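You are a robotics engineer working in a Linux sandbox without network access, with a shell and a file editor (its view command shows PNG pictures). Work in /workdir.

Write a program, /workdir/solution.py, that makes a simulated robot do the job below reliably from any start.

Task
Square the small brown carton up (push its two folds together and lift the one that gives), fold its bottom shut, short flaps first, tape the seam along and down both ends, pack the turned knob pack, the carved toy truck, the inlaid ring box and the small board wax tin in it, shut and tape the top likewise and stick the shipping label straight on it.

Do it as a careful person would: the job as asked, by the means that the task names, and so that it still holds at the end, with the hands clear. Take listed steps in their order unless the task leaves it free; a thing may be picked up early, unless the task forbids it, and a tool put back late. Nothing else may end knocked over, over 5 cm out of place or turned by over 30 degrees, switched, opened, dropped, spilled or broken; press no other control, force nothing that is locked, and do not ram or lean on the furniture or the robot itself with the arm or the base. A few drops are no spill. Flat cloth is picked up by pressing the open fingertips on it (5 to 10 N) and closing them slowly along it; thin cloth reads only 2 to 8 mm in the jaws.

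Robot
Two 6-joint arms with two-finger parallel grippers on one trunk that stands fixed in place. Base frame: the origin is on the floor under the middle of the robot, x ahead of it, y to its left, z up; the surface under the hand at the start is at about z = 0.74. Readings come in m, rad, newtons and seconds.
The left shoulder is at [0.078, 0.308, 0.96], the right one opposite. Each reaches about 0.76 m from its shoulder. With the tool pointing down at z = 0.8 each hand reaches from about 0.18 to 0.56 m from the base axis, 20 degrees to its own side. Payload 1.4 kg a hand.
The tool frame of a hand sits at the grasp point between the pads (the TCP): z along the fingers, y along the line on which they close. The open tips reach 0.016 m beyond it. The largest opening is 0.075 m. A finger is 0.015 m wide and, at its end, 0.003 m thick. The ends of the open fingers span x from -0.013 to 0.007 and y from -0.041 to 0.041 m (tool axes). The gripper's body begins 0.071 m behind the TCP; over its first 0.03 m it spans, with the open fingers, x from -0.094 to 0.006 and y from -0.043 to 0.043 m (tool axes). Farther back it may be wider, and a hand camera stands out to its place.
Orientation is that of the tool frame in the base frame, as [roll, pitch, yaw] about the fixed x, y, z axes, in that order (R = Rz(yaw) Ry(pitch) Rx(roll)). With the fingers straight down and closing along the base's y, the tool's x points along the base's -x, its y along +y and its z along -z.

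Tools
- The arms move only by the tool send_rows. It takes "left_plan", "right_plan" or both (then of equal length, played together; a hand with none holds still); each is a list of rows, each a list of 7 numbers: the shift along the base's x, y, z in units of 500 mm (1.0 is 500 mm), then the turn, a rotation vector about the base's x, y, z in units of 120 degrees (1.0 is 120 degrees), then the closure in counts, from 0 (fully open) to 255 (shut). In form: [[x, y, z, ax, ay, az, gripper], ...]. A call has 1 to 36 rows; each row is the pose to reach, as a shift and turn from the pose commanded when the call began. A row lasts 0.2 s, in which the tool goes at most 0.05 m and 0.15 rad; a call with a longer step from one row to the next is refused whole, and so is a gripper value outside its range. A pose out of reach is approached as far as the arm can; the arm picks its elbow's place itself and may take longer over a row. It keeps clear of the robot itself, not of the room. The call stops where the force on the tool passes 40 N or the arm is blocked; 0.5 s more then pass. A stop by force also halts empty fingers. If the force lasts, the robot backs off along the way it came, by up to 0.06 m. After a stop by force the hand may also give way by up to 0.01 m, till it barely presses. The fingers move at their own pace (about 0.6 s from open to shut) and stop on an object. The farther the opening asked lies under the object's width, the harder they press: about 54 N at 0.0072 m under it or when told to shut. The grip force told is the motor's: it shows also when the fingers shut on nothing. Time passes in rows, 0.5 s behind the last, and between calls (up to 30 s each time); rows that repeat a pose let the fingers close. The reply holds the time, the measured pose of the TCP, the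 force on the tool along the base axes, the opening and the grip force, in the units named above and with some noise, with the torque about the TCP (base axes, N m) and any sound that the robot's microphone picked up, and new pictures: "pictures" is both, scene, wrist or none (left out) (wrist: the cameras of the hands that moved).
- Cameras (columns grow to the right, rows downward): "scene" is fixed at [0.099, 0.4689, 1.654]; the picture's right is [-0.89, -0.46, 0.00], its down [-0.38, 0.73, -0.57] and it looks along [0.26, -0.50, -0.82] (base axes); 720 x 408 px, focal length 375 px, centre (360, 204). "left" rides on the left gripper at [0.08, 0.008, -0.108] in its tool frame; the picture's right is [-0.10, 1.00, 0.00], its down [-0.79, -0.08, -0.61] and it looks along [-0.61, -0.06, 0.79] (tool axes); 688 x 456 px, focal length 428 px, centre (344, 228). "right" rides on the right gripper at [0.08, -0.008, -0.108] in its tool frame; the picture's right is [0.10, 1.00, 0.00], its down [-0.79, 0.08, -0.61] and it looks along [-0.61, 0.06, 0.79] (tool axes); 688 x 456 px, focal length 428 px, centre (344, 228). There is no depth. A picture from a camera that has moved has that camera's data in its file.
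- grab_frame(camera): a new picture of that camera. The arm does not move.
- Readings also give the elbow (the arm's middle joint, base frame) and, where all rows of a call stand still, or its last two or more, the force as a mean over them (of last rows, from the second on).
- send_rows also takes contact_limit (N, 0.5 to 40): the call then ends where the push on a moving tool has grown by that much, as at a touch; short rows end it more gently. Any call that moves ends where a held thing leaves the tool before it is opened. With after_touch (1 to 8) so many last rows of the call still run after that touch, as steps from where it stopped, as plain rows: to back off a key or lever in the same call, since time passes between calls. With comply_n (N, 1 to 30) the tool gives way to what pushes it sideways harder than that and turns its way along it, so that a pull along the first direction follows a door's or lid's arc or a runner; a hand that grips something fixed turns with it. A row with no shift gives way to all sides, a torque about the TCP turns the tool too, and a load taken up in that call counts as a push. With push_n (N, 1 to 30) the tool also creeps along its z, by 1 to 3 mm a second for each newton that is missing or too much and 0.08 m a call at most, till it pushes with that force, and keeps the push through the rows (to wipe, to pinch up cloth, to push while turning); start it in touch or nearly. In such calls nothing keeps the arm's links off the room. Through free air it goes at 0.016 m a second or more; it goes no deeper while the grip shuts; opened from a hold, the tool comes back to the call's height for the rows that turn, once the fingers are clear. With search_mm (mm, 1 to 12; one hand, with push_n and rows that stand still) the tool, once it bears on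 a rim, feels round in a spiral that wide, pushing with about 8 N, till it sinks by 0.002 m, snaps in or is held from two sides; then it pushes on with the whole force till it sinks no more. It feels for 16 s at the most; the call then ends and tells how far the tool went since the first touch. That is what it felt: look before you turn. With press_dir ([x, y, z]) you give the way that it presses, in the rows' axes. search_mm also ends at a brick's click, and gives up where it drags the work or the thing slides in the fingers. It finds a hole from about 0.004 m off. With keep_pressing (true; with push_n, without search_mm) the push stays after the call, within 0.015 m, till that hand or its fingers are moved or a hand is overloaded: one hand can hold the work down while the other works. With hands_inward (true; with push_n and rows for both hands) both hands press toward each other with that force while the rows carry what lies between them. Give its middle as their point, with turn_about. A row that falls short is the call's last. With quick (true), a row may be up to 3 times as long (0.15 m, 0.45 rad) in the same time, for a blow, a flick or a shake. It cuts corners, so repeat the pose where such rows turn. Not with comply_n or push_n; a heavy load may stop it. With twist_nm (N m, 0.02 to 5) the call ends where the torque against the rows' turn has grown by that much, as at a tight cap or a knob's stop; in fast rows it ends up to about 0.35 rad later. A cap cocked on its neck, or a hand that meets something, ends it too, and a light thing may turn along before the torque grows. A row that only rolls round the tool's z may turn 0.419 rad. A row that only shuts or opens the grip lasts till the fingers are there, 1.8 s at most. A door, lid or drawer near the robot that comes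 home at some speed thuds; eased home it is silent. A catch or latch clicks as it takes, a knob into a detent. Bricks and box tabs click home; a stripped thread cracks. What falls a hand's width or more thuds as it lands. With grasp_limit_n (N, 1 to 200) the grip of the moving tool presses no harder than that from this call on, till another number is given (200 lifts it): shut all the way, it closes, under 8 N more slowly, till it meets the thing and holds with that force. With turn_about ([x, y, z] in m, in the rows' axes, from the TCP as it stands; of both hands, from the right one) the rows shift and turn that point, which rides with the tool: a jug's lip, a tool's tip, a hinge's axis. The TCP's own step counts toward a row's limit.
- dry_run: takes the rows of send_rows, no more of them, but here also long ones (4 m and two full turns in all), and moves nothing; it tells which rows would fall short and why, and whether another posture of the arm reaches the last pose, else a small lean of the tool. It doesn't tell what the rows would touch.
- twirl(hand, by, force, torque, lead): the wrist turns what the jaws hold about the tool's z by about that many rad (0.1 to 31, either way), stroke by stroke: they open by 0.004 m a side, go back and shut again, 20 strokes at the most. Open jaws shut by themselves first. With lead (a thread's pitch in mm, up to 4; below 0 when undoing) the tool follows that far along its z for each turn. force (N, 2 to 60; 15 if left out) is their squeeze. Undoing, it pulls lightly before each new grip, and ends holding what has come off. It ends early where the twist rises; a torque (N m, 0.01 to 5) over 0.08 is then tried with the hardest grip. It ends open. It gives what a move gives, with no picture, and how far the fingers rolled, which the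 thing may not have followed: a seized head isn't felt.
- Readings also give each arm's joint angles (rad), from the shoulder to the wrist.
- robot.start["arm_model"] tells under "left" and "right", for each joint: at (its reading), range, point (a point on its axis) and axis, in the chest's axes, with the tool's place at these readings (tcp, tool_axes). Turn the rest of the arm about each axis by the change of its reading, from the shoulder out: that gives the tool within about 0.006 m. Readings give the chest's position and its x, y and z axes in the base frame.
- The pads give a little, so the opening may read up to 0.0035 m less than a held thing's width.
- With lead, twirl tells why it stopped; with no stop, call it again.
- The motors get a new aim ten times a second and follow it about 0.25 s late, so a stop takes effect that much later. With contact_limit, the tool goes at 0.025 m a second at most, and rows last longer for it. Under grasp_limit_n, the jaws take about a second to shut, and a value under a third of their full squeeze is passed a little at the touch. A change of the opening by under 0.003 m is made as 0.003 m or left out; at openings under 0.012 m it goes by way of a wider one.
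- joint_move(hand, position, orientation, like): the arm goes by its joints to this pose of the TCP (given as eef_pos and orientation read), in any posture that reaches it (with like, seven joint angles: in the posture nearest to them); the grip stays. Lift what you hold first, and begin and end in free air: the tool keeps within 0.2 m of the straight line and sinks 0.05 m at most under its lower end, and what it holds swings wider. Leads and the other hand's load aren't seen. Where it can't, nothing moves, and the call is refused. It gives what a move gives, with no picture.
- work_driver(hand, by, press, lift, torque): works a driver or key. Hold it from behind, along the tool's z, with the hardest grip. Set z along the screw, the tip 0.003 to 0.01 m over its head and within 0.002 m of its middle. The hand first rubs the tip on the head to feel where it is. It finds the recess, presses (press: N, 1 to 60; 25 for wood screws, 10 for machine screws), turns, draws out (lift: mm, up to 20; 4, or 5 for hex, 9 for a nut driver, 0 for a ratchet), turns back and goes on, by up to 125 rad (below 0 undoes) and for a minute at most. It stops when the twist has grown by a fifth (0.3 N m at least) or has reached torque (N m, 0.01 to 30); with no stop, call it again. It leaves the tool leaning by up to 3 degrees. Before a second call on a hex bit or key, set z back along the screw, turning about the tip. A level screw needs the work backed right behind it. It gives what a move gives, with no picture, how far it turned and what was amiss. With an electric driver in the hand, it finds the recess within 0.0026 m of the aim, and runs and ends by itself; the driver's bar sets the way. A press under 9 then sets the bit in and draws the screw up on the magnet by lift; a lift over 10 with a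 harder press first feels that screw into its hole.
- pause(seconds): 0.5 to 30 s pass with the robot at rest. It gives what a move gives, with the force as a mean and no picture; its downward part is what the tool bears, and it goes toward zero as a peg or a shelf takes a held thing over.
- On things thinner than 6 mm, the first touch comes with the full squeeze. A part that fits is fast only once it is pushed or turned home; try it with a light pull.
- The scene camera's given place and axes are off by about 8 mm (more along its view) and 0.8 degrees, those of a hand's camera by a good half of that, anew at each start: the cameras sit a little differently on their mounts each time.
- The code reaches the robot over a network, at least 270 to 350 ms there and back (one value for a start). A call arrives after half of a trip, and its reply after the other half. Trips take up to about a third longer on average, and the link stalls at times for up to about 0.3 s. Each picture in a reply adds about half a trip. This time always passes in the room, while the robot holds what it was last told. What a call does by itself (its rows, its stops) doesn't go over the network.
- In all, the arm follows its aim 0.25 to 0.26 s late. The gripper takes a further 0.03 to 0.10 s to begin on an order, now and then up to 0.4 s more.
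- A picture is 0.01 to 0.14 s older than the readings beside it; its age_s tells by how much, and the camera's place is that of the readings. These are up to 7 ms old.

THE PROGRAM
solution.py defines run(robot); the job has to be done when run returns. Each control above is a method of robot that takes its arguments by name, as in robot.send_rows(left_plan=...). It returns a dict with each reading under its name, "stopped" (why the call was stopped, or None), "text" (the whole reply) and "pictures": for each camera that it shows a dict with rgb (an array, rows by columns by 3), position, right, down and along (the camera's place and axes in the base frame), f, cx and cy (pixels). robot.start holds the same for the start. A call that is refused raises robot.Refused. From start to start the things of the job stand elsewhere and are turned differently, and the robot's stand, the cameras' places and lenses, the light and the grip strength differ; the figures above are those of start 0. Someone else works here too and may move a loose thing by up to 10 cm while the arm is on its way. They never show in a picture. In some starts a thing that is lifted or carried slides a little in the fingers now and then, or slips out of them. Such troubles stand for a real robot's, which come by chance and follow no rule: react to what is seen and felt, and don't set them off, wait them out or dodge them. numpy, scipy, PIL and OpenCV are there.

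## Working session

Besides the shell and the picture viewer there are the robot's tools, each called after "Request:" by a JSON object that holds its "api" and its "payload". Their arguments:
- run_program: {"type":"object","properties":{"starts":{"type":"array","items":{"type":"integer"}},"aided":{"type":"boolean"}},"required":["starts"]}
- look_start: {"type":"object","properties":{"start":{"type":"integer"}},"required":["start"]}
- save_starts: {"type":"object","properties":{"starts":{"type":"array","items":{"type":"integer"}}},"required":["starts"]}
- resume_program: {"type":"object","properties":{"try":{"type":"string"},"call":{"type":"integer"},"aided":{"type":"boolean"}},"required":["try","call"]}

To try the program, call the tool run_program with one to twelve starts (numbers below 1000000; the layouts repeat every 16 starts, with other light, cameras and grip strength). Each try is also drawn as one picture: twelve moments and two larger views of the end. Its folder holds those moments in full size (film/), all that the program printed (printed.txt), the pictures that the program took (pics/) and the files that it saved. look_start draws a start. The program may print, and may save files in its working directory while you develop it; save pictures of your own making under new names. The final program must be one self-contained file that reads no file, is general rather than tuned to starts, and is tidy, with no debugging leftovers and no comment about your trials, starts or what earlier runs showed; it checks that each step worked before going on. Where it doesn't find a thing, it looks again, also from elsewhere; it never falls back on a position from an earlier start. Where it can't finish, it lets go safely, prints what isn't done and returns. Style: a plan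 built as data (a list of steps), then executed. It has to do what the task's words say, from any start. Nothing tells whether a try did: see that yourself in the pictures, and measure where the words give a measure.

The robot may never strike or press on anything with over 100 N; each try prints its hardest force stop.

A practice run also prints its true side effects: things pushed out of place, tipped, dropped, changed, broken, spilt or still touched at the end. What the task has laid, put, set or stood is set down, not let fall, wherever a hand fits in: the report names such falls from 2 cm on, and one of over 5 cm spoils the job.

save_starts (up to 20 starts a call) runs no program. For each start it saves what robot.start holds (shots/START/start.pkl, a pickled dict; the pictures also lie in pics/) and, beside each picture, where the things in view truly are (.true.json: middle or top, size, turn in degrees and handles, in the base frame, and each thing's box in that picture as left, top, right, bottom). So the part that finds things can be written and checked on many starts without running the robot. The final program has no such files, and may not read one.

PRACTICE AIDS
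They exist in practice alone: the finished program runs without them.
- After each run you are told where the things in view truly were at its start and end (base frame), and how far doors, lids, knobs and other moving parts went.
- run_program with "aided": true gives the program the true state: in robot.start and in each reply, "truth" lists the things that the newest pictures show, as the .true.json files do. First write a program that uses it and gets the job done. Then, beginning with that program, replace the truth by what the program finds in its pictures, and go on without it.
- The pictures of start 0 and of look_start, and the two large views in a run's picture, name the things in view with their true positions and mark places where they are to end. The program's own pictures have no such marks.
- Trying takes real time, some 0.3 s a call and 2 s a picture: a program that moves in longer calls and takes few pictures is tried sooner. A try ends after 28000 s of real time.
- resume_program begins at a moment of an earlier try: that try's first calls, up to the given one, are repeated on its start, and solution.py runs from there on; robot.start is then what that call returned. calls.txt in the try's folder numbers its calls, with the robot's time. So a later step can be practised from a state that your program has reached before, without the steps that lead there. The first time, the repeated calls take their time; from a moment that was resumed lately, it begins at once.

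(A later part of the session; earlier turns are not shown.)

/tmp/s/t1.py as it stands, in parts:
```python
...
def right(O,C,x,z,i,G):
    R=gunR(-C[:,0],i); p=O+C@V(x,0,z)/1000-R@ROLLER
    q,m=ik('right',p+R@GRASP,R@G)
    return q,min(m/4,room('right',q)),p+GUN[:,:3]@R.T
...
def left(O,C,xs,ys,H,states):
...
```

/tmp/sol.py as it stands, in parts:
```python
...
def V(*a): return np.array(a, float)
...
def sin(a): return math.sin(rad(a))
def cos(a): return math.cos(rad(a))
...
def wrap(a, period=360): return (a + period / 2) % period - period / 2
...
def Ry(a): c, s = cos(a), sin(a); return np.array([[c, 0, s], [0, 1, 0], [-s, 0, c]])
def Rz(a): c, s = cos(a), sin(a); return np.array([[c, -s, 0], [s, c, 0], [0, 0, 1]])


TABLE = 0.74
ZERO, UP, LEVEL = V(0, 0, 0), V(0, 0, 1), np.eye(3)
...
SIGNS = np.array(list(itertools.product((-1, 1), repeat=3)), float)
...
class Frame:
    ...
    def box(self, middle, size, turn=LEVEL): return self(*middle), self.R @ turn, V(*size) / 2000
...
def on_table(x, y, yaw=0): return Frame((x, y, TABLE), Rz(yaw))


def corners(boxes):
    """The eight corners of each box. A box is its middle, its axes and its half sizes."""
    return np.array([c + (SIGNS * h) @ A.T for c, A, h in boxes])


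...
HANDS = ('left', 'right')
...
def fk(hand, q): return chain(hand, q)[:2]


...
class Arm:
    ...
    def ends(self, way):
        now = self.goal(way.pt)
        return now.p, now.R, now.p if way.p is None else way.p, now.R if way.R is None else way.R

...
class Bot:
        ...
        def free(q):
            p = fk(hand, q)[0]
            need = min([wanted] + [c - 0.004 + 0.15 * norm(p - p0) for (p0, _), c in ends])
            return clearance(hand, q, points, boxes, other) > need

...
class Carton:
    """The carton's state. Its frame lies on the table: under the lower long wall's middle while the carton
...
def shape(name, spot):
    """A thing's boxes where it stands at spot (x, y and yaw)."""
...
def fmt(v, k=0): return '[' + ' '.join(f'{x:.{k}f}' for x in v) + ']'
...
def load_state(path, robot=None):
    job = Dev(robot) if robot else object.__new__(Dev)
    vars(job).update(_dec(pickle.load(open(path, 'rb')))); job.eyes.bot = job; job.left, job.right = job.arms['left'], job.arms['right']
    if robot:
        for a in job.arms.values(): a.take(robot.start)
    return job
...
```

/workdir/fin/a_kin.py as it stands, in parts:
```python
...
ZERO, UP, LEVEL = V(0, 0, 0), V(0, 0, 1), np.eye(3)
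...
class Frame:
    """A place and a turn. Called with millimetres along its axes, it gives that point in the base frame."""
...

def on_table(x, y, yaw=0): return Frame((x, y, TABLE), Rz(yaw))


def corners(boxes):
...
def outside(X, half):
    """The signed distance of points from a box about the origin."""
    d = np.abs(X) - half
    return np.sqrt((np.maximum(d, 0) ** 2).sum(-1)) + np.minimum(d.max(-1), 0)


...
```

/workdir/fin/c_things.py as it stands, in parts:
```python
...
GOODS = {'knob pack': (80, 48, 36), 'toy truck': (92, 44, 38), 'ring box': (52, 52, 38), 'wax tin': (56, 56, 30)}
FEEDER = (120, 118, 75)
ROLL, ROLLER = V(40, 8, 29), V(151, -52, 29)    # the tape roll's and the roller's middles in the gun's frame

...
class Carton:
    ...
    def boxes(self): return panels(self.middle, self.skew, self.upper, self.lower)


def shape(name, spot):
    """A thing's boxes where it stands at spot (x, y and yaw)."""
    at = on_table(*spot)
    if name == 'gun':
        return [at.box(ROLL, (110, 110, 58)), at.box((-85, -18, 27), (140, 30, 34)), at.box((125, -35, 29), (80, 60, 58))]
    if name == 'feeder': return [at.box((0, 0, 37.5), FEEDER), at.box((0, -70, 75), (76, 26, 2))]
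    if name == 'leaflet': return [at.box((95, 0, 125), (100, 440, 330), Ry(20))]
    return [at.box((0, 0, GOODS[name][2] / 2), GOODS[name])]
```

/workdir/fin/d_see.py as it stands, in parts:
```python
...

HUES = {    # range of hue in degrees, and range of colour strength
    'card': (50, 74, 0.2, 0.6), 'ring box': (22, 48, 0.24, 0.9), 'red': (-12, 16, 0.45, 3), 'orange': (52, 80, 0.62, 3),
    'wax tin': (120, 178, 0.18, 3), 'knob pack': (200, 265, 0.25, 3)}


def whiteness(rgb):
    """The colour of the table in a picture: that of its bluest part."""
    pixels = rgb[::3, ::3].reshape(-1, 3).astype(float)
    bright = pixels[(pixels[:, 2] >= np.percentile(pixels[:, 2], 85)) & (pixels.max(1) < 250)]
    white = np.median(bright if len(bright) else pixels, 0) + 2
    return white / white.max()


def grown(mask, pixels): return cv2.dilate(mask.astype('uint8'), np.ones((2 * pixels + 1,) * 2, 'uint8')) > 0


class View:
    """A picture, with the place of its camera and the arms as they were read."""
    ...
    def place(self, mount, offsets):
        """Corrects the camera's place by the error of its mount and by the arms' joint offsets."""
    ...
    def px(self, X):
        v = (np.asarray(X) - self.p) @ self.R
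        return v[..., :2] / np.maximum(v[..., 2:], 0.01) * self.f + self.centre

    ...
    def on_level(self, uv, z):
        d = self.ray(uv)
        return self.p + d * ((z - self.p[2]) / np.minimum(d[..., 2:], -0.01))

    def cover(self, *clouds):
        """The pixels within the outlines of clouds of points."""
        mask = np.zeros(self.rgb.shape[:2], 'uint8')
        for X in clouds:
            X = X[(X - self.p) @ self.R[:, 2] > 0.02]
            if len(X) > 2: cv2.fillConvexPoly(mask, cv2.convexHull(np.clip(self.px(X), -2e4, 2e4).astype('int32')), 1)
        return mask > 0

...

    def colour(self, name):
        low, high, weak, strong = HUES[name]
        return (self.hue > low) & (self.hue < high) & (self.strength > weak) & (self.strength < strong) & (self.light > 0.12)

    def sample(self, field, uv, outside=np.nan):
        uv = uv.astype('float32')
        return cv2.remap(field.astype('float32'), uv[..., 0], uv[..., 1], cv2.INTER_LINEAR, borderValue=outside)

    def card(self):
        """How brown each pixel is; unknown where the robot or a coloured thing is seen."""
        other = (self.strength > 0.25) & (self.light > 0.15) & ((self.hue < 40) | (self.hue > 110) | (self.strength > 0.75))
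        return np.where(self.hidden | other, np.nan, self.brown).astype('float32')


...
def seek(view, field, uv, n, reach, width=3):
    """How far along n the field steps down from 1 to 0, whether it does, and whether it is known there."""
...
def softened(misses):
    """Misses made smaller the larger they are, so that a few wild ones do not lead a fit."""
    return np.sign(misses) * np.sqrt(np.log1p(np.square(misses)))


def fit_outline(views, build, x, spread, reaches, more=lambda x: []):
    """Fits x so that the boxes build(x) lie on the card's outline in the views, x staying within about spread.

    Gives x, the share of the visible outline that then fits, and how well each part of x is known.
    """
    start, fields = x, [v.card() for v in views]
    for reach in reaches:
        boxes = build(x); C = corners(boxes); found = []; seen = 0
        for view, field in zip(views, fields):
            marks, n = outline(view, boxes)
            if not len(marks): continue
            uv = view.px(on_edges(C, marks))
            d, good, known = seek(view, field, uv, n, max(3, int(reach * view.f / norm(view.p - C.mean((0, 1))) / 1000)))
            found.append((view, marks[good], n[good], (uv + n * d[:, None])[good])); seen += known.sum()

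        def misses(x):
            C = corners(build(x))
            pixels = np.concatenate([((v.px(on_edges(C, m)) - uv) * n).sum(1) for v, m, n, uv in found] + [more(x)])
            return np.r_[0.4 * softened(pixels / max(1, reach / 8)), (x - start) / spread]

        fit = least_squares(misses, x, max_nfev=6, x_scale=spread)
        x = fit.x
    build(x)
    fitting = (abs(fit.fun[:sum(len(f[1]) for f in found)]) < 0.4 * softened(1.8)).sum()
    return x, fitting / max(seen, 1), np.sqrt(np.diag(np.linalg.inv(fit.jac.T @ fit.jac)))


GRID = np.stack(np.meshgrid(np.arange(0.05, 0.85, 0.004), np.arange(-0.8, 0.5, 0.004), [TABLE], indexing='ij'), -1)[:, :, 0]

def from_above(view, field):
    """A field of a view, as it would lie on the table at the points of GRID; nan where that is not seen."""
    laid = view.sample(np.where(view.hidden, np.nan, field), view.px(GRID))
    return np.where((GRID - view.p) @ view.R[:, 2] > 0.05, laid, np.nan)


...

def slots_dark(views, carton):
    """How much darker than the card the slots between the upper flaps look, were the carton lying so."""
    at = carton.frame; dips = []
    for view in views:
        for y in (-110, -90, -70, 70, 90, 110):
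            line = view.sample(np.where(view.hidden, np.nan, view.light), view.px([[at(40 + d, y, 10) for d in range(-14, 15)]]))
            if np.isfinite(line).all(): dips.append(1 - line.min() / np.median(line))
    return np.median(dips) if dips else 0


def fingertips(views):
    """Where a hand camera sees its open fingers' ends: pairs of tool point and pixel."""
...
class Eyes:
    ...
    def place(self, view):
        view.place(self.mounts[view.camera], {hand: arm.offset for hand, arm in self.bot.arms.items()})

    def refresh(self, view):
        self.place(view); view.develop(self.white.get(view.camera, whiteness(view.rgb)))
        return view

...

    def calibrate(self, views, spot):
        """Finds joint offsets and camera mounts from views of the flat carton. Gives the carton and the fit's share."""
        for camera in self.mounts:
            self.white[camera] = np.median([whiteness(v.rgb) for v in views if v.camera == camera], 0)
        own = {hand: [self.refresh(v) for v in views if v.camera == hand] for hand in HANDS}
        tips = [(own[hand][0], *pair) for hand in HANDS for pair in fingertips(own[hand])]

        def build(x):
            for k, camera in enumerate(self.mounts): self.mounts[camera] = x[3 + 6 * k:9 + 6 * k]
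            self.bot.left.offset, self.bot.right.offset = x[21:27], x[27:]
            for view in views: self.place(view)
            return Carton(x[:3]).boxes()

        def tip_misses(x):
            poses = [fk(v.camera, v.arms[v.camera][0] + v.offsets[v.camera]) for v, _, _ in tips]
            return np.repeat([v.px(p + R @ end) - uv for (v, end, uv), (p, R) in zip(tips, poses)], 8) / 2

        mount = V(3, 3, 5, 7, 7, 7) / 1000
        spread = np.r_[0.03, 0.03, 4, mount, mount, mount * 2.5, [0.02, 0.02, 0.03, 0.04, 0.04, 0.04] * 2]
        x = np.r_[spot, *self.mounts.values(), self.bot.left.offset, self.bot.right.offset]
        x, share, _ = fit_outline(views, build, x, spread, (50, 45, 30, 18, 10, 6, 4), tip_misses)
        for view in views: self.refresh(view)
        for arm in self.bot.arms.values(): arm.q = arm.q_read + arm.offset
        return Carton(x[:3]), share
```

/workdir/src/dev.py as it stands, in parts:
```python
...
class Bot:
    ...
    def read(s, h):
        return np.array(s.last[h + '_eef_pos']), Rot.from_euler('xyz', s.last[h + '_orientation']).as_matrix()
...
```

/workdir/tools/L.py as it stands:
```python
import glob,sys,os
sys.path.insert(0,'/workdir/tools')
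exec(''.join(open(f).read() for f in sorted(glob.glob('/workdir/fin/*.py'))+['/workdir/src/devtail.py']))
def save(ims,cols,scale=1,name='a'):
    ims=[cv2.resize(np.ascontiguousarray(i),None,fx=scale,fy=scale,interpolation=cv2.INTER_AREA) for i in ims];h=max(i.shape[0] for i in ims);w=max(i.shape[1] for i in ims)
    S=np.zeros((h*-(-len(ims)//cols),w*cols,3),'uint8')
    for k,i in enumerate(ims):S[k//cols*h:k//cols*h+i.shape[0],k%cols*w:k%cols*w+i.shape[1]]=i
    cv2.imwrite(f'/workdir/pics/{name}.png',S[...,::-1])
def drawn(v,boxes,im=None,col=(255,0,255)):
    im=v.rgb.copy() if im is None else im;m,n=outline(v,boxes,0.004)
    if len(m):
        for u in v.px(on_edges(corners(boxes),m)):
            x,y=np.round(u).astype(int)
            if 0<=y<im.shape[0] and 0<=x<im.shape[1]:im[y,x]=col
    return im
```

View /workdir/pics/a.png

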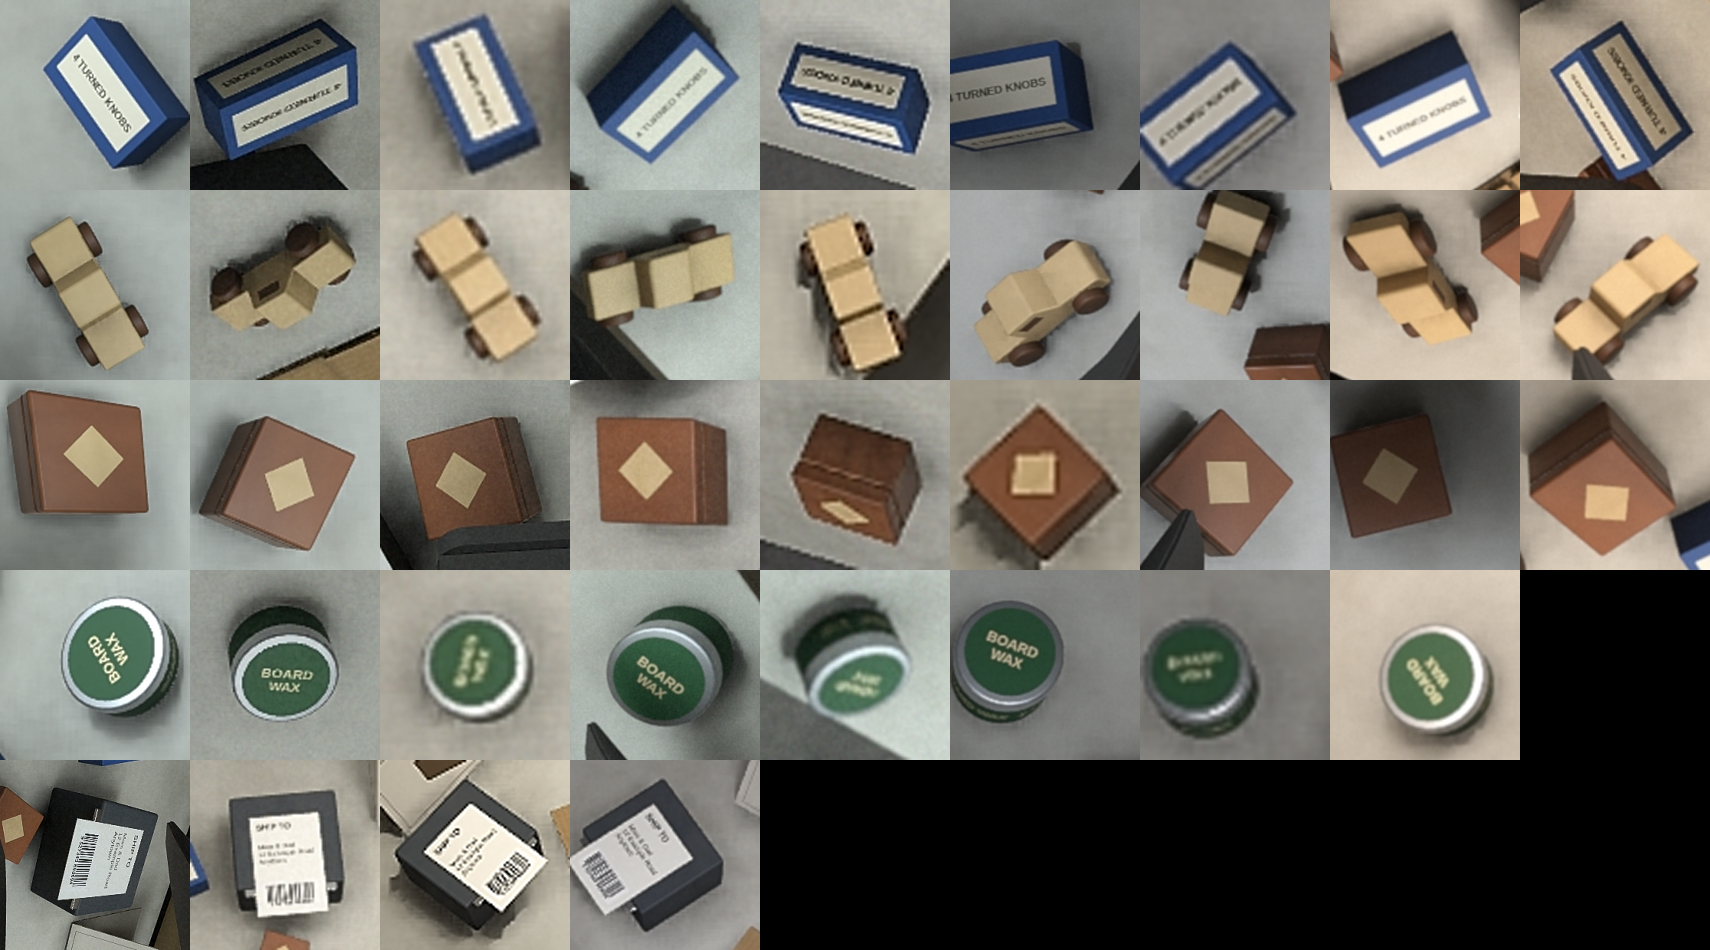

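```bash
cd /workdir; python3 - <<'E'
s=open('fin/c_things.py').read()
s=s.replace("""    if name == 'leaflet': return [at.box((95, 0, 125), (100, 440, 330), Ry(20))]""","""    if name == 'leaflet': return [at.box((110, 0, 124), (30, 460, 330), Ry(LEAFLET_LEAN))]""")
s=s.replace("FEEDER = (120, 118, 75)\n","FEEDER, LEAFLET_LEAN = (120, 118, 75), 35\n")
open('fin/c_things.py','w').write(s)
s=open('fin/d_see.py').read()
old=s[s.index("HUES = {"):s.index("def whiteness")]
s=s.replace(old,'''HUES = {    # ranges of hue in degrees, of colour strength and of brightness
    'card': (50, 74, 0.2, 0.6, 0.12, 9), 'brown': (18, 48, 0.24, 1.2, 0.06, 9), 'red': (-12, 16, 0.45, 3, 0.12, 9),
    'orange': (52, 80, 0.62, 3, 0.12, 9), 'green': (120, 178, 0.18, 3, 0.05, 9), 'blue': (200, 265, 0.25, 3, 0.05, 9),
    'tan': (50, 88, 0.17, 0.62, 0.15, 9), 'dark': (-99, 360, 0, 0.3, 0, 0.42), 'grey': (-99, 360, 0, 0.13, 0.45, 9)}


''')
old=s[s.index("    def colour(self, name):"):s.index("    def sample(")]
s=s.replace(old,'''    def colour(self, name):
        ranges = zip((self.hue, self.strength, self.light), HUES[name][::2], HUES[name][1::2])
        return np.all([(field >= low) & (field < high) for field, low, high in ranges], 0)

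''')
open('fin/d_see.py','w').write(s)
E
cat > fin/e_find.py <<'E'

# ---------------------------------------------------------------- finding the things

def block(size, middle): return V(*middle) + SIGNS * size / 2
def disc(r, z, x=0, y=0): return np.array([(x + r * cos(a), y + r * sin(a), z) for a in range(0, 360, 15)])


LOOKS = {   # a thing's parts: their colour, and points on their skin in its frame
    'knob pack': [('blue', block(GOODS['knob pack'], (0, 0, 18)))],
    'ring box': [('brown', block(GOODS['ring box'], (0, 0, 19)))],
    'toy truck': [('tan', np.vstack([block((92, 28, 16), (0, 0, 15)), block((26, 28, 2), (0, 0, 37))]))],
    'wax tin': [('green', np.vstack([disc(23.5, 30), disc(27, 3), disc(27, 18)]))],
    'feeder': [('dark', np.vstack([block((120, 118, 50), (0, 0, 25)), block((120, 96, 2), (0, 11, 74))]))],
    'gun': [('orange', np.vstack([disc(54.5, z, *ROLL[:2]) for z in (4, 54)])), ('red', block((128, 24, 32), (-89, -18, 28)))]}
COMPASS = np.array([(cos(a), sin(a)) for a in range(0, 360, 20)])


class Patch:
    """A patch of one colour in a view: how far it reaches in each direction, where its edge is not hidden."""

    def __init__(self, view, contour, blind, cloud):
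        self.view, self.cloud = view, cloud
        reach = contour @ COMPASS.T; ends = contour[reach.argmax(0)]
        self.reach, self.free = reach.max(0) + 0.5, ~blind[ends[:, 1], ends[:, 0]]
        self.at = view.on_level((contour.min(0) + contour.max(0)) / 2, TABLE + cloud[:, 2].mean() / 1000)
        self.mm = (self.at - view.p) @ view.R[:, 2] / view.f * 1000
        self.size = (self.reach[:9] + self.reach[9:]).max() * self.mm / norm(cloud[:, None] - cloud, axis=2).max()

    def misses(self, spot):
        """By how many mm the part's outline passes the patch's, were the thing at spot."""
        at = on_table(*spot)
        return ((self.view.px(at.origin + self.cloud @ at.R.T / 1000) @ COMPASS.T).max(0) - self.reach)[self.free] * self.mm


def patches(view, colour, cloud, covered):
    """The patches of a colour that are about as large as a part."""
    blind = view.hidden | view.cover(*covered)
    mask = cv2.morphologyEx((view.colour(colour) & ~blind).astype('uint8'), cv2.MORPH_OPEN, np.ones((2, 2), 'uint8'), anchor=(0, 0))
    mask = cv2.morphologyEx(np.roll(mask, (1, 1), (0, 1)), cv2.MORPH_CLOSE, np.ones((3, 3), 'uint8'))
    blind[[0, -1]] = blind[:, [0, -1]] = True; blind = grown(blind, 2)
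    contours = [c[:, 0] for c in cv2.findContours(mask, cv2.RETR_EXTERNAL, cv2.CHAIN_APPROX_SIMPLE)[0] if cv2.contourArea(c) > 25]
    found = [Patch(view, c, blind, cloud) for c in contours]
    return [p for p in found if 0.45 < p.size < 1.35 and p.free.sum() > 6 and 0.13 < p.at[0] < 0.85 and -0.75 < p.at[1] < 0.5]


def locate(name, views, covering, near=None):
    """The spot of a thing in the views, or None. The boxes covering hide what looks like it."""
    covered = [c + (SIGNS * (h + 0.004)) @ A.T for c, A, h in covering]
    parts = [[p for v in views for p in patches(v, colour, cloud, covered)] for colour, cloud in LOOKS[name]]
    seeds = [p for p in parts[0] if near is None or norm(p.at[:2] - near[:2]) < 0.2]
    best, offset = (0, None), LOOKS[name][0][1].mean(0) * V(1, 1, 0) / 1000
    while seeds:
        seed = max(seeds, key=lambda s: sum(p.free.sum() for p in seeds if norm(p.at - s.at) < 0.025))
        seeds = [p for p in seeds if norm(p.at - seed.at) > 0.025]
        own = [p for p in parts[0] if norm(p.at - seed.at) < 0.04] + [p for k in parts[1:] for p in k if 0.09 < norm(p.at - seed.at) < 0.17]

        def misses(spot, scale): return softened(np.concatenate([p.misses(spot) for p in own]) / scale)

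        middle = np.median([p.at for p in own if p.cloud is seed.cloud], 0)
        spot = min((V(*(middle - Rz(yaw) @ offset)[:2], yaw) for yaw in range(-180, 180, 10)), key=lambda s: norm(misses(s, 6)))
        for scale in (4, 1.5): spot = least_squares(misses, spot, args=(scale,), x_scale=V(0.001, 0.001, 1), max_nfev=12).x
        fitting = [(abs(p.misses(spot)) < 3 + p.mm).sum() for p in own]
        score = sum(n for n, p in zip(fitting, own) if n > 0.6 * p.free.sum())
        if score > max(best[0], 9) and len({id(p.cloud) for n, p in zip(fitting, own) if n > 5}) == len(parts): best = score, spot
    return best[1]


def facing(views, spot):
    """The feeder's spot, turned by quarters so that its label's overhang lies towards its -y."""
    def whiteness_of_front(yaw):
        at = on_table(*spot[:2], yaw); front = np.array([[at(x, y, 75) for x in (-25, 0, 25) for y in (-55, -50, -45)]])
        return np.nanmean([v.sample(np.where(v.hidden, np.nan, v.light), v.px(front)) for v in views])
    return V(*spot[:2], wrap(max(spot[2] + np.arange(4) * 90, key=whiteness_of_front)))


def leaflet(views):
    """The spot of the leaflet's foot: that of the leaning plane on which the views agree about its drawings."""
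    fields = [np.where(v.hidden, np.nan, v.colour('tan') | v.colour('brown')).astype('float32') for v in views]
    y, s = np.meshgrid(np.arange(-0.65, 0.15, 0.005), np.arange(0.02, 0.24, 0.005))
    plane = np.stack([s * sin(LEAFLET_LEAN), y + 0.3, s * cos(LEAFLET_LEAN)], -1)

    def drawings(x, yaw):
        X = V(x, -0.3, TABLE) + plane @ Rz(yaw).T
        laid = np.array([np.where((X - v.p) @ v.R[:, 2] > 0.05, v.sample(f, v.px(X)), np.nan) for v, f in zip(views, fields)])
        n, on = np.isfinite(laid).sum(0), np.nansum(laid, 0)
        return np.maximum(on * (on - 1) - 3 * on * (n - on), 0) / np.maximum(n, 1) ** 2

    x, yaw = max(itertools.product(np.arange(0.52, 0.9, 0.008), (-5, 0, 5)), key=lambda c: drawings(*c).sum())
    weight = drawings(x, yaw).sum(0)
    middle = y[0][np.convolve(weight, np.hanning(91) ** 0.3, 'same').argmax()]
    return V(*on_table(x, -0.3, yaw)(0, (middle + 0.3) * 1000)[:2], yaw)


def table_edges(views):
    """The x of the table's near edge and the y of its left edge."""
    laid = np.array([from_above(v, v.light > 0.42) for v in views])
    votes = np.nansum(laid - 0.5, 0) / np.maximum(np.isfinite(laid).sum(0), 1)
    x, y = GRID[:, 0, 0], GRID[0, :, 1]
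    near = x[(np.cumsum(votes[:, (y > -0.4) & (y < 0.2)].mean(1) - 0.05))[x < 0.42].argmin()]
    return near, y[np.cumsum(votes[(x > near + 0.02) & (x < near + 0.3)].mean(0) - 0.05).argmax()]
E
cat > /tmp/f1.py <<'E'
exec(open('/workdir/tools/L.py').read())
N={'knob pack':'turned knob pack','toy truck':'carved toy truck','ring box':'inlaid ring box','wax tin':'small board wax tin','feeder':'label feeder','gun':'red tape gun'}
PER={'knob pack':180,'toy truck':180,'ring box':90,'wax tin':1e-3,'feeder':360,'gun':360}
for r in sys.argv[1:]:
    job=load_state(f'/workdir/runs/{r}/s1.pkl');vs=[job.eyes.refresh(v) for v in job.views];T=job.T;t=time.process_time()
    o=r+fmt((job.carton.spot-V(*T['carton']['centre'][:2],T['carton']['yaw']))*[1000,1000,1])
    for n in N:
        s=locate(n,vs,job.carton.boxes())
        if s is None:o+=f' {n}:None';continue
        if n=='feeder':s=facing(vs,s)
        if N[n] in T:o+=f' {n[:4]}'+fmt([*(s[:2]-T[N[n]]['centre'][:2])*1000,wrap(s[2]-T[N[n]]['yaw'],PER[n])])
    l=T.get('carton leaflet');t1=time.process_time()
    print(o,'leaf',fmt(leaflet(vs)*[1000,1000,1]),l and (round(l['centre'][0]*1000-96),l['centre'][1],l['yaw']+90),fmt(V(*table_edges(vs))*1000),'cpu %.1f %.1f'%(t1-t,time.process_time()-t1))
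E
python3 /tmp/f1.py 062_start12 063_start{3,4,9,10}
```

```text
062_start12[-7 4 1] knob[-14 2 2] toy [-9 2 -1] ring[-6 6 -3] wax [-11 3 0] feed[-7 10 3] gun[-7 8 4] leaf [833 59 5] (644, -0.284, 4.0) [182 444] cpu 0.6 1.0
063_start3[1 -0 0] knob[-1 1 -2] toy [0 -1 1] ring[2 2 -1] wax tin:None feed[10 3 -1] gun[4 -2 -1] leaf [922 93 -5] (569, -0.323, 3.0) [154 344] cpu 0.7 0.9
063_start4[1 4 -1] knob[1 5 1] toy [-2 6 2] ring[4 8 -7] wax [0 5 0] feed[3 15 12] gun[5 -15 -7] leaf [516 -255 5] None [338 296] cpu 0.6 0.8
063_start9[-5 7 1] knob[-19 8 2] toy [-12 4 2] ring[-13 9 1] wax tin:None feed[-13 13 2] gun[6 7 -0] leaf [916 -524 5] None [226 456] cpu 0.6 0.8
063_start10[-7 -1 1] knob[-6 2 0] toy [-8 3 -3] ring[-5 1 2] wax tin:None feeder:None gun[-8 0 1] leaf [732 -524 5] (713, -0.125, 0.0) [230 496] cpu 0.8 0.7
```

```bash
cd /workdir; cat > /tmp/v4.py <<'E'
exec(open('/workdir/tools/L.py').read())
J=[load_state(f'/workdir/runs/{r}/s1.pkl') for r in ['062_start12','063_start3','063_start4','063_start9','063_start10']]
ims=[]
for job in J:
    for v in job.views: job.eyes.refresh(v)
for name,key,r in (('small board wax tin','wax tin',.05),('label feeder','feeder',.11),('red tape gun','gun',.17)):
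    c=[]
    for job in J:
        t=job.T[name];P=V(*t['centre']);best=[]
        for v in job.views:
            u=v.px(P);d=(P-v.p)@v.R[:,2];k=int(r*v.f/max(d,.01));x,y=u.astype(int)
            if d>.05 and 20<x<v.rgb.shape[1]-20 and 20<y<v.rgb.shape[0]-20:
                cut=lambda a,b=0:cv2.copyMakeBorder(a,k,k,k,k,cv2.BORDER_CONSTANT,value=b)[y:y+2*k,x:x+2*k]
                h=cut(v.hidden.astype('uint8'),1).mean()
                m=np.zeros_like(v.rgb);m[v.hidden]=60
                for i,(col,cl) in enumerate(LOOKS[key]):m[v.colour(col)&~v.hidden]=[(255,255,255),(255,80,80)][i]
                for col,cl in LOOKS[key]:
                    at=on_table(*t['centre'][:2],t['yaw']);cv2.polylines(m,[cv2.convexHull(v.px(at.origin+cl@at.R.T/1000).astype('int32'))],True,(0,255,0))
                best.append((h+d/3,[cv2.resize(cut(a),(170,170),interpolation=cv2.INTER_AREA) for a in (v.rgb,m)]))
        best.sort(key=lambda b:b[0]);c+=[b[1] for b in best[:2]]
    ims+=[b[0] for b in c]+[b[1] for b in c]
save(ims,10)
E
python3 /tmp/v4.py
```

```text
(no output)
```

View /workdir/pics/a.png

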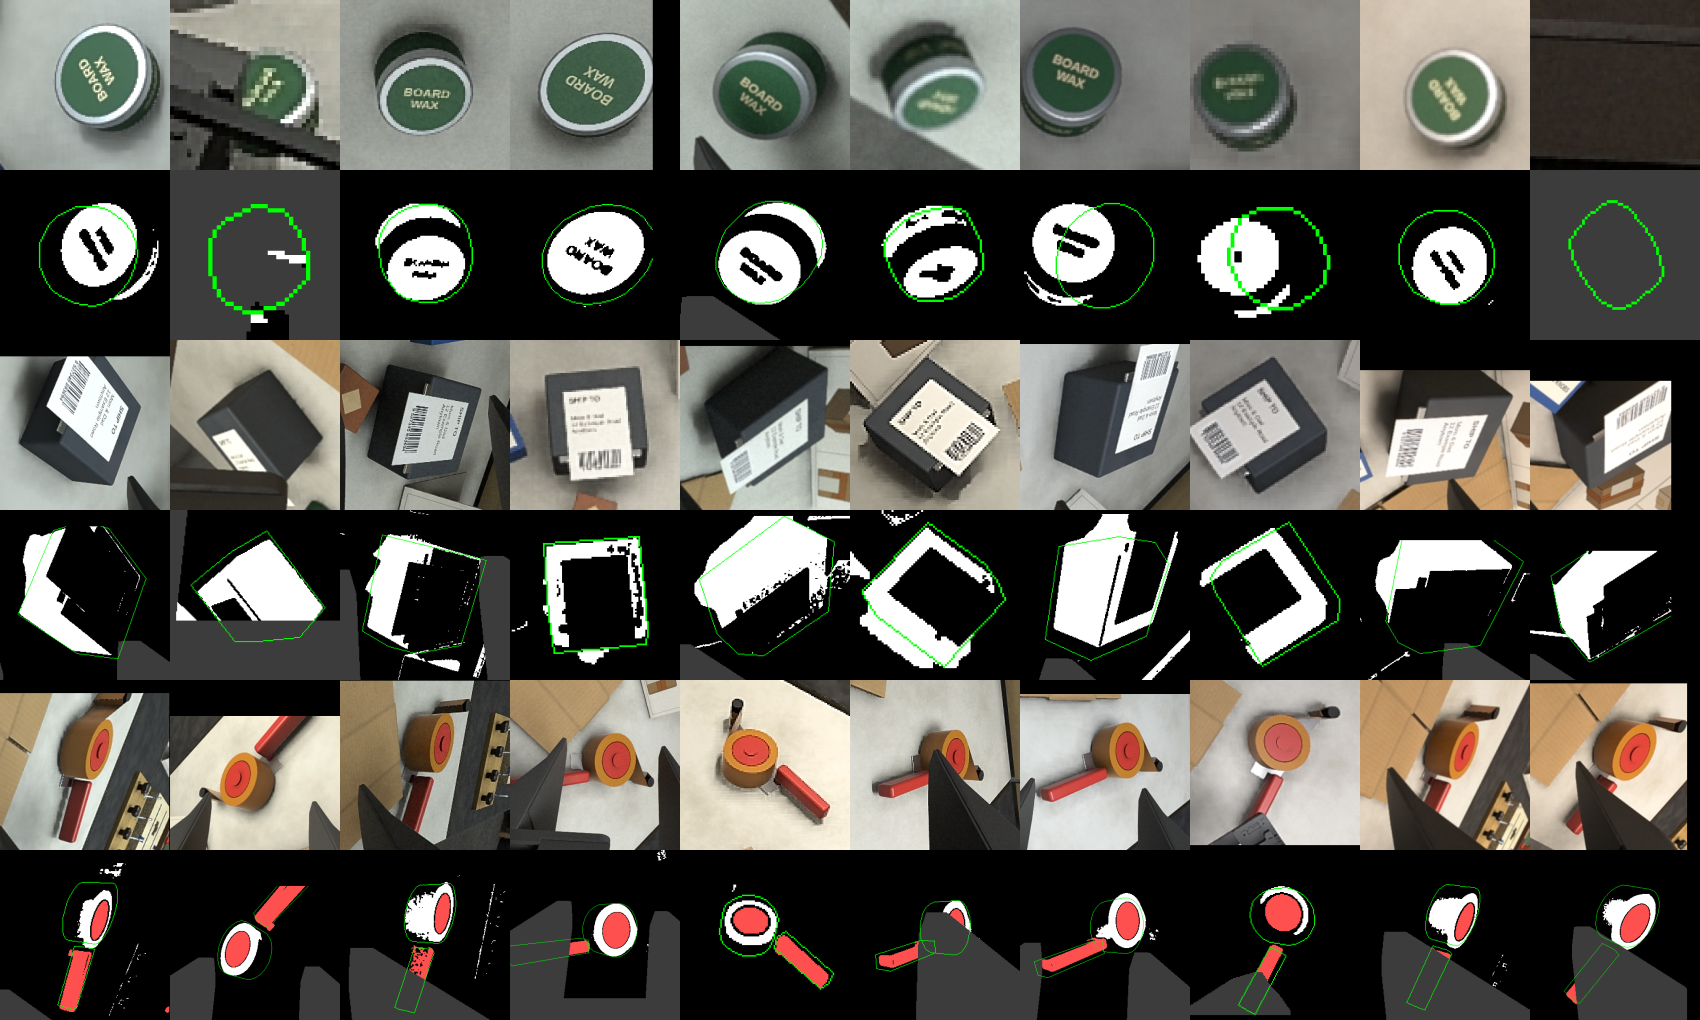

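```bash
cd /workdir; python3 - <<'E'
s=open('fin/d_see.py').read()
old=s[s.index("HUES = {"):s.index("def whiteness")]
s=s.replace(old,'''HUES = {    # range of hue in degrees, and range of colour strength
    'card': (50, 74, 0.2, 0.6), 'tan': (50, 88, 0.17, 0.62), 'brown': (18, 48, 0.24, 1.2), 'red': (-14, 18, 0.4, 3),
    'green': (120, 178, 0.18, 3), 'blue': (200, 265, 0.25, 3)}


''')
old=s[s.index("    def colour(self, name):"):s.index("    def sample(")]
s=s.replace(old,'''    def colour(self, name):
        low, high, weak, strong = HUES[name]
        return (self.hue > low) & (self.hue < high) & (self.strength > weak) & (self.strength < strong) & (self.light > 0.06)

''')
s=s.replace('''def fit_outline(views, build, x, spread, reaches, more=lambda x: []):
    """Fits x so that the boxes build(x) lie on the card's outline in the views, x staying within about spread.
''','''def fit_outline(views, build, x, spread, reaches, more=lambda x: [], field=View.card):
    """Fits x so that the boxes build(x) lie on the outline of a field of the views, x staying within about spread.
''').replace("start, fields = x, [v.card() for v in views]","start, fields = x, [field(v) for v in views]").replace('''        for view, field in zip(views, fields):
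            marks, n''','''        for view, values in zip(views, fields):
            marks, n''').replace("seek(view, field, uv, n, max(3","seek(view, values, uv, n, max(3")
old=s[s.index("def from_above"):s.index("def slots_dark")]
new='''def laid_on(view, field, X):
    """A field of a view at the points X; nan where those are not seen."""
    return np.where((X - view.p) @ view.R[:, 2] > 0.05, view.sample(np.where(view.hidden, np.nan, field), view.px(X)), np.nan)


def votes(views, field, X=GRID):
    """The mean of a field, less a half, over the views that see the points X."""
    laid = np.array([laid_on(v, field(v), X) for v in views])
    return (np.nansum(laid - 0.5, 0) / np.maximum(np.isfinite(laid).sum(0), 1)).astype('float32')


def best_match(values, pattern, yaws):
    """The score and the spot at which pattern(x, y), in mm, matches values on GRID best."""
    u, v = np.meshgrid(*[np.arange(-62, 63) * 4.0] * 2, indexing='ij'); best = (-np.inf,)
    for yaw in yaws:
        kernel = pattern(np.stack([u * cos(yaw) + v * sin(yaw), v * cos(yaw) - u * sin(yaw)], -1)).astype('float32')
        score = cv2.filter2D(values, -1, kernel, borderType=cv2.BORDER_CONSTANT)
        best = max(best, (score.max(), score.argmax(), yaw))
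    return best[0], V(*GRID.reshape(-1, 3)[best[1], :2], best[2])


def flat_carton(views):
    """The rough spot of the flat carton: the rectangle with the most card in it and the least about it."""
    def pattern(X): return 2 * (outside(X, V(185, 126)) < 0) - 1 * (outside(X, V(185, 126)) < 24)
    score, spot = best_match(votes(views, lambda v: v.colour('card') & (v.light > 0.4)), pattern, range(-150, 30, 3))
    return shifted(spot, -75) if score > 800 else None


'''
s=s.replace(old,new)
open('fin/d_see.py','w').write(s)
s=open('fin/a_kin.py').read()
s=s.replace('''def on_table(x, y, yaw=0): return Frame((x, y, TABLE), Rz(yaw))
''','''def on_table(x, y, yaw=0): return Frame((x, y, TABLE), Rz(yaw))
def shifted(spot, x=0, y=0, turn=0): return V(*on_table(*spot)(x, y)[:2], spot[2] + turn)
''')
open('fin/a_kin.py','w').write(s)
s=open('fin/c_things.py').read()
s=s.replace("FEEDER, LEAFLET_LEAN = (120, 118, 75), 35\n","LABEL, LABEL_HEIGHT, LEAFLET_LEAN = (76, 114, 0.2), 75, 35\n")
s=s.replace("[at.box((0, 0, 37.5), FEEDER), at.box((0, -70, 75), (76, 26, 2))]","[at.box((0, 26, 37.5), (120, 118, 75)), at.box((0, 0, LABEL_HEIGHT), LABEL)]")
open('fin/c_things.py','w').write(s)
s=open('fin/e_find.py').read()
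old=s[s.index("    'wax tin': [("):s.index("COMPASS =")]
s=s.replace(old,'''    'wax tin': [('green', disc(23, 30))],
    'gun': [('red', disc(35, 58, *ROLL[:2])), ('red', block((126, 22, 32), (-89, -18, 28)))]}
''')
s=s[:s.index("def facing")]+'''def paper(view): return np.where(view.hidden, np.nan, np.clip((view.light - 0.45) / 0.35, 0, 1)).astype('float32')


def fit_label(views, spot, reaches):
    x, share, _ = fit_outline(views, lambda x: shape('feeder', x)[1:], spot, V(0.01, 0.01, 4), reaches, field=paper)
    return x, share


def feeder(views):
    """The spot of the label on its feeder: a white rectangle with a dark margin on three sides."""
    def pattern(X):
        label, top = outside(X, V(*LABEL[:2]) / 2) < 0, outside(X - V(0, 38), V(60, 47)) < 0
        return (label & (X[..., 1] > -15)) * 1.0 - (top & ~label)
    score, spot = best_match(votes(views, paper, GRID + UP * LABEL_HEIGHT / 1000), pattern, range(-180, 0, 4))
    return fit_label(views, spot, (8, 5, 3))[0] if score > 90 else None


def leaflet(views):
    """The spot of the leaflet's foot: that of the leaning plane on which the views agree about its drawings."""
    y, s = np.meshgrid(np.arange(-0.35, 0.45, 0.005), np.arange(0.02, 0.24, 0.005))
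    plane = np.stack([s * sin(LEAFLET_LEAN), y, s * cos(LEAFLET_LEAN)], -1)
    fields = [np.where(v.hidden, np.nan, v.brown).astype('float32') for v in views]

    def agreement(x, yaw):
        X = V(x, -0.3, TABLE) + plane @ Rz(yaw).T
        laid = [np.where((X - v.p) @ v.R[:, 2] > 0.05, v.sample(f, v.px(X)), np.nan) for v, f in zip(views, fields)]
        marks = np.nan_to_num([cv2.blur(a, (3, 3)) - cv2.GaussianBlur(a, (11, 11), 4) for a in laid])
        return marks.sum(0) ** 2 - (marks ** 2).sum(0)

    x, yaw = max(itertools.product(np.arange(0.52, 0.9, 0.008), (-5, 0, 5)), key=lambda c: agreement(*c).sum())
    weight = np.sqrt(np.maximum(agreement(x, yaw).sum(0), 0))
    return shifted(V(x, -0.3, yaw), 0, 1000 * y[0][np.convolve(weight, np.hanning(91) ** 0.3, 'same').argmax()])


def table_edges(views):
    """The x of the table's near edge and the y of its left edge."""
    top, x, y = votes(views, lambda v: v.light > 0.42) - 0.05, GRID[:, 0, 0], GRID[0, :, 1]
    near = x[np.cumsum(top[x < 0.42][:, (y > -0.4) & (y < 0.2)].mean(1)).argmin()]
    return near, y[np.cumsum(top[(x > near + 0.02) & (x < near + 0.3)].mean(0)).argmax()]
'''
s=s.replace('''    """The spot of a thing in the views, or None. The boxes covering hide what looks like it."""''','''    """The spot of a thing in the views (or None) and its patches. The boxes covering hide what looks like it."""''')
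s=s.replace("best, offset = (0, None), LOOKS","best, offset = (9, None, []), LOOKS")
old=s[s.index("        fitting = [(abs"):s.index("def paper")]
s=s.replace(old,'''        fitting = {p: (abs(p.misses(spot)) < 3 + p.mm).sum() for p in own}
        own = [p for p in own if fitting[p] > 0.6 * p.free.sum()]
        score = sum(map(fitting.get, own))
        if score > best[0] and len({id(p.cloud) for p in own}) == len(parts): best = score, spot, own
    return best[1:]


''')
open('fin/e_find.py','w').write(s)
s=open('/tmp/f1.py').read()
s=s.replace("s=locate(n,vs,job.carton.boxes())","s,pp=locate(n,vs,job.carton.boxes()) if n!='feeder' else (feeder(vs),[])").replace("        if n=='feeder':s=facing(vs,s)\n","").replace("'feeder':'label feeder'","'feeder':'shipping label'").replace("o+=f' {n[:4]}'","o+=f' {n[:4]}{len(pp)}'")
open('/tmp/f1.py','w').write(s)
E
python3 /tmp/f1.py 062_start12 063_start{3,4,9,10}
```

```text
062_start12[-7 4 1] knob1[-14 2 2] toy 3[-9 2 -1] ring3[-6 6 -3] wax 1[-12 2 -0] feed0[-7 3 -1] gun8[-8 9 5] leaf [584 -235 0] (644, -0.284, 4.0) [182 444] cpu 0.8 1.0
063_start3[1 -0 0] knob3[-1 1 -2] toy 4[0 -0 1] ring5[2 2 -1] wax 3[0 2 -0] feed0[1 3 -0] gun4[-4 8 -3] leaf [564 -345 5] (569, -0.323, 3.0) [154 344] cpu 0.8 1.0
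063_start4[1 4 -1] knob5[1 5 1] toy 3[-2 6 2] ring3[4 8 -7] wax 7[1 4 -0] feed0[1 4 0] gun6[-4 8 -0] leaf [816 -285 0] None [338 296] cpu 0.6 0.8
063_start9[-5 7 1] knob3[-19 8 2] toy 3[-12 4 2] ring6[-13 9 1] wax 2[-18 12 -0] feed0[-11 11 2] gun6[3 8 5] leaf [710 -190 5] None [226 456] cpu 0.8 0.9
063_start10[-7 -1 1] knob4[-6 2 0] toy 3[-8 3 -3] ring2[-5 1 2] wax 1[-9 4 0] feed0[-9 2 1] gun12[-9 2 5] leaf [696 -115 0] (713, -0.125, 0.0) [230 496] cpu 1.0 0.8
```

```bash
cd /workdir; cat > /tmp/f2.py <<'E'
exec(open('/workdir/tools/L.py').read())
D=[]
for r in ['062_start12','063_start3','063_start4','063_start9','063_start10']:
    job=load_state(f'/workdir/runs/{r}/s1.pkl');vs=[job.eyes.refresh(v) for v in job.views];t=job.T['red tape gun'];tr=V(*t['centre'][:2],t['yaw']);at=on_table(*tr)
    P=[[p for v in vs for p in patches(v,c,cl,[]) if norm(p.at-at(*cl.mean(0)))<0.035] for c,cl in LOOKS['gun']];D.append((tr,P));print([[ (p.view.camera[0],int(p.free.sum()),round(p.size,2)) for p in k] for k in P])
def res(x):
    cl=[disc(x[0],x[1],x[2],x[3]),block(x[4:7],(0,0,0))@Rz(x[10]).T+x[7:10]];o=[]
    for k,(tr,P) in enumerate(D):
        for c,ps in zip(cl,P):
            for p in ps: p.cloud=c;o.append(softened(p.misses(tr+x[11+3*k:14+3*k]*[.001,.001,1])/1.5))
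    return np.concatenate(o+[x[11:]/np.tile([4,4,1],5)])
f=least_squares(res,np.r_[35,58,40,8,126,22,32,-89,-18,28,0,np.zeros(15)]+.01,diff_step=None);print(fmt(f.x,1),f.cost,len(f.fun))
E
python3 /tmp/f2.py
```

```text
[[('s', 18, np.float64(0.96)), ('r', 18, np.float64(1.01)), ('l', 18, np.float64(1.07)), ('l', 18, np.float64(1.02)), ('l', 18, np.float64(1.05)), ('l', 12, np.float64(1.05))], [('s', 18, np.float64(1.0)), ('r', 9, np.float64(0.85)), ('l', 18, np.float64(1.05)), ('l', 18, np.float64(1.14))]]
[[('r', 18, np.float64(1.02)), ('r', 7, np.float64(0.7)), ('l', 18, np.float64(1.07)), ('l', 18, np.float64(1.07))], [('l', 18, np.float64(1.04)), ('l', 10, np.float64(0.97))]]
[[('s', 18, np.float64(0.99)), ('r', 7, np.float64(0.55)), ('r', 11, np.float64(1.08)), ('l', 18, np.float64(1.02)), ('l', 9, np.float64(0.61))], [('s', 18, np.float64(0.98)), ('r', 10, np.float64(0.6))]]
[[('s', 18, np.float64(1.09)), ('r', 18, np.float64(1.05)), ('r', 7, np.float64(0.66)), ('l', 10, np.float64(0.65))], [('r', 12, np.float64(0.95))]]
[[('s', 13, np.float64(1.04)), ('r', 18, np.float64(1.09)), ('r', 9, np.float64(0.63)), ('l', 10, np.float64(0.68)), ('l', 18, np.float64(1.09)), ('l', 18, np.float64(0.99)), ('l', 18, np.float64(1.04)), ('l', 18, np.float64(1.12)), ('l', 8, np.float64(0.63)), ('l', 10, np.float64(0.9))], [('r', 18, np.float64(0.93)), ('r', 9, np.float64(0.75)), ('l', 18, np.float64(0.98)), ('l', 9, np.float64(0.95))]]
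[35.9 54.3 36.0 13.1 123.6 16.7 35.2 -87.3 -14.4 28.3 3.8 -3.3 3.1 0.7 -1.2 -2.4 -0.7 -0.2 -1.1 -0.9 7.2 4.2 0.7 -4.5 -4.4 0.5] 232.50312823003406 619
```

```bash
cd /workdir; python3 - <<'E'
s=open('fin/e_find.py').read()
s=s.replace("[('red', disc(35, 58, *ROLL[:2])), ('red', block((126, 22, 32), (-89, -18, 28)))]","[('red', disc(36, 54, *ROLL[:2])), ('red', block((124, 17, 35), ZERO) @ Rz(-4) + V(-84, -18, 28))]")
s=s.replace("< 3 + p.mm).sum()","< 4 + p.mm).sum()")
s=s.replace("""    fields = [np.where(v.hidden, np.nan, v.brown).astype('float32') for v in views]
""","""    fields = [np.where(v.hidden | grown(v.cover(*corners(covering)), 4), np.nan, v.brown).astype('float32') for v in views]
""").replace("def leaflet(views):","def leaflet(views, covering):")
open('fin/e_find.py','w').write(s)
s=open('fin/d_see.py').read()
old=s[s.index("    def calibrate("):]
new='''    def calibrate(self, views, spot, reaches, landmarks=()):
        """Finds joint offsets and camera mounts from views of the flat carton and of landmarks (spot and patches).

        Gives the carton, and the share of its outline that fits.
        """
        for camera in self.mounts:
            self.white[camera] = np.median([whiteness(v.rgb) for v in views if v.camera == camera], 0)
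        for view in views: self.refresh(view)
        own = {hand: [v for v in views if v.camera == hand] for hand in HANDS}
        tips = [(own[hand][0], *pair) for hand in HANDS for pair in fingertips(own[hand])]

        def build(x):
            for k, camera in enumerate(self.mounts): self.mounts[camera] = x[3 + 6 * k:9 + 6 * k]
            self.bot.left.offset, self.bot.right.offset = x[21:27], x[27:33]
            for view in views: self.place(view)
            return Carton(x[:3]).boxes()

        def more(x):
            poses = [fk(v.camera, v.arms[v.camera][0] + v.offsets[v.camera]) for v, _, _ in tips]
            misses = [np.repeat(v.px(p + R @ end) - uv, 8) / 2 for (v, end, uv), (p, R) in zip(tips, poses)]
            misses += [p.misses(at) / p.mm for at, (_, seen) in zip(x[33:].reshape(-1, 3), landmarks) for p in seen]
            return np.concatenate([[], *misses])

        mount, loose = V(3, 3, 5, 7, 7, 7) / 1000, V(0.03, 0.03, 4)
        spread = np.r_[loose, mount, mount, mount * 2.5, [0.02, 0.02, 0.02, 0.04, 0.04, 0.04] * 2, np.tile(loose, len(landmarks))]
        spots = np.ravel([at for at, _ in landmarks])
        x = np.r_[spot, *self.mounts.values(), self.bot.left.offset, self.bot.right.offset, spots]
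        x, share, _ = fit_outline(views, build, x, spread, reaches, more, likely=np.r_[spot, np.zeros(30), spots])
        for view in views: self.refresh(view)
        for arm in self.bot.arms.values(): arm.q = arm.q_read + arm.offset
        return Carton(x[:3]), share
'''
s=s.replace(old,new)
s=s.replace('''more=lambda x: [], field=View.card):
    """Fits x so that the boxes build(x) lie on the outline of a field of the views, x staying within about spread.
''','''more=lambda x: [], field=View.card, likely=None):
    """Fits x so that the boxes build(x) lie on the outline of a field of the views, x staying within about spread
    of where it is likely.
''').replace("start, fields = x, [field(v) for v in views]","start, fields = x if likely is None else likely, [field(v) for v in views]")
open('fin/d_see.py','w').write(s)
s=open('/tmp/f1.py').read()
s=s.replace("t=time.process_time()\n","""t=time.process_time()
    job.left.offset=job.right.offset=np.zeros(6);job.eyes.mounts={c:np.zeros(6) for c in job.eyes.mounts}
    job.carton,sh=job.eyes.calibrate(vs,job.rough,(50,45,30,18,10,6))
    print(r,fmt((job.carton.spot-V(*T['carton']['centre'][:2],T['carton']['yaw']))*[1000,1000,1]),sh)
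    for it in range(2):
        lm=[m for m in (locate(n,vs,job.carton.boxes()) for n in LOOKS) if m[1]]
        job.carton,sh=job.eyes.calibrate(vs,job.carton.spot,(6,4),lm)
    print(sh,fmt(np.degrees(np.r_[job.left.offset,job.right.offset]),1))
""").replace("leaflet(vs)","leaflet(vs,job.carton.boxes())")
open('/tmp/f1.py','w').write(s)
E
python3 /tmp/f1.py 062_start12 063_start{3,4,9,10}
```

```text
Traceback (most recent call last):
  File "/tmp/f1.py", line 7, in <module>
    job.carton,sh=job.eyes.calibrate(vs,job.rough,(50,45,30,18,10,6))
                                        ^^^^^^^^^
AttributeError: 'Dev' object has no attribute 'rough'. Did you mean: 'route'?
```

```bash
cd /workdir; sed -i 's/job.rough/flat_carton([job.eyes.refresh(v) for v in vs[:4]])/' /tmp/f1.py; python3 /tmp/f1.py 062_start12 063_start{3,4,9,10}
```

```text
062_start12 [-6 4 1] 0.8138977635782748
0.8102643856920684 [-0.2 -0.1 0.8 0.5 0.1 1.0 0.1 -0.6 0.8 -0.3 -1.1 0.8]
062_start12[-6 3 1] knob1[-13 2 1] toy 3[-8 3 -1] ring4[-5 6 -2] wax 1[-11 1 -0] feed0[-5 3 -1] gun12[-6 4 2] leaf [636 -350 5] (644, -0.284, 4.0) [182 444] cpu 19.3 1.1
063_start3 [1 -0 0] 0.8162428219852338
0.8102434928631402 [-0.4 0.7 0.3 -1.1 -0.4 -2.0 -0.6 0.4 -0.2 -0.4 -1.3 -0.4]
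063_start3[1 1 0] knob4[-3 2 -0] toy 4[-0 1 1] ring5[1 3 -1] wax 3[-1 2 -0] feed0[0 4 0] gun7[-1 3 1] leaf [564 -345 5] (569, -0.323, 3.0) [154 344] cpu 18.8 0.8
063_start4 [2 2 -1] 0.8697916666666666
0.8762157382847038 [0.1 0.3 0.0 -1.1 -0.4 -4.3 -1.0 -0.6 -0.0 -0.4 -2.6 -0.4]
063_start4[2 3 -0] knob5[2 4 0] toy 3[-1 4 2] ring4[4 6 -7] wax 7[1 2 -0] feed0[1 2 0] gun7[-2 2 -1] leaf [824 -285 0] None [338 296] cpu 17.0 0.9
063_start9 [-5 7 1] 0.8568147013782542
0.8397832817337462 [-1.4 1.0 -0.1 3.9 -0.5 -1.1 1.4 0.1 -0.0 -0.1 0.2 -4.0]
063_start9[-5 7 1] knob4[-20 6 4] toy 3[-13 4 2] ring7[-13 8 2] wax 2[-18 11 -0] feed0[-11 11 2] gun7[4 7 4] leaf [712 -195 0] None [226 452] cpu 17.4 0.9
063_start10 [-10 -3 0] 0.8382229673093042
0.8354430379746836 [-0.1 0.2 0.1 2.3 0.1 -0.2 0.6 -0.8 1.4 0.5 0.5 -4.6]
063_start10[-10 -3 0] knob4[-10 -1 -0] toy 3[-10 1 -2] ring3[-6 -0 4] wax 1[-9 2 -0] feed0[-10 -1 1] gun15[-14 -2 0] leaf [703 -106 5] (713, -0.125, 0.0) [226 492] cpu 18.2 0.8
```

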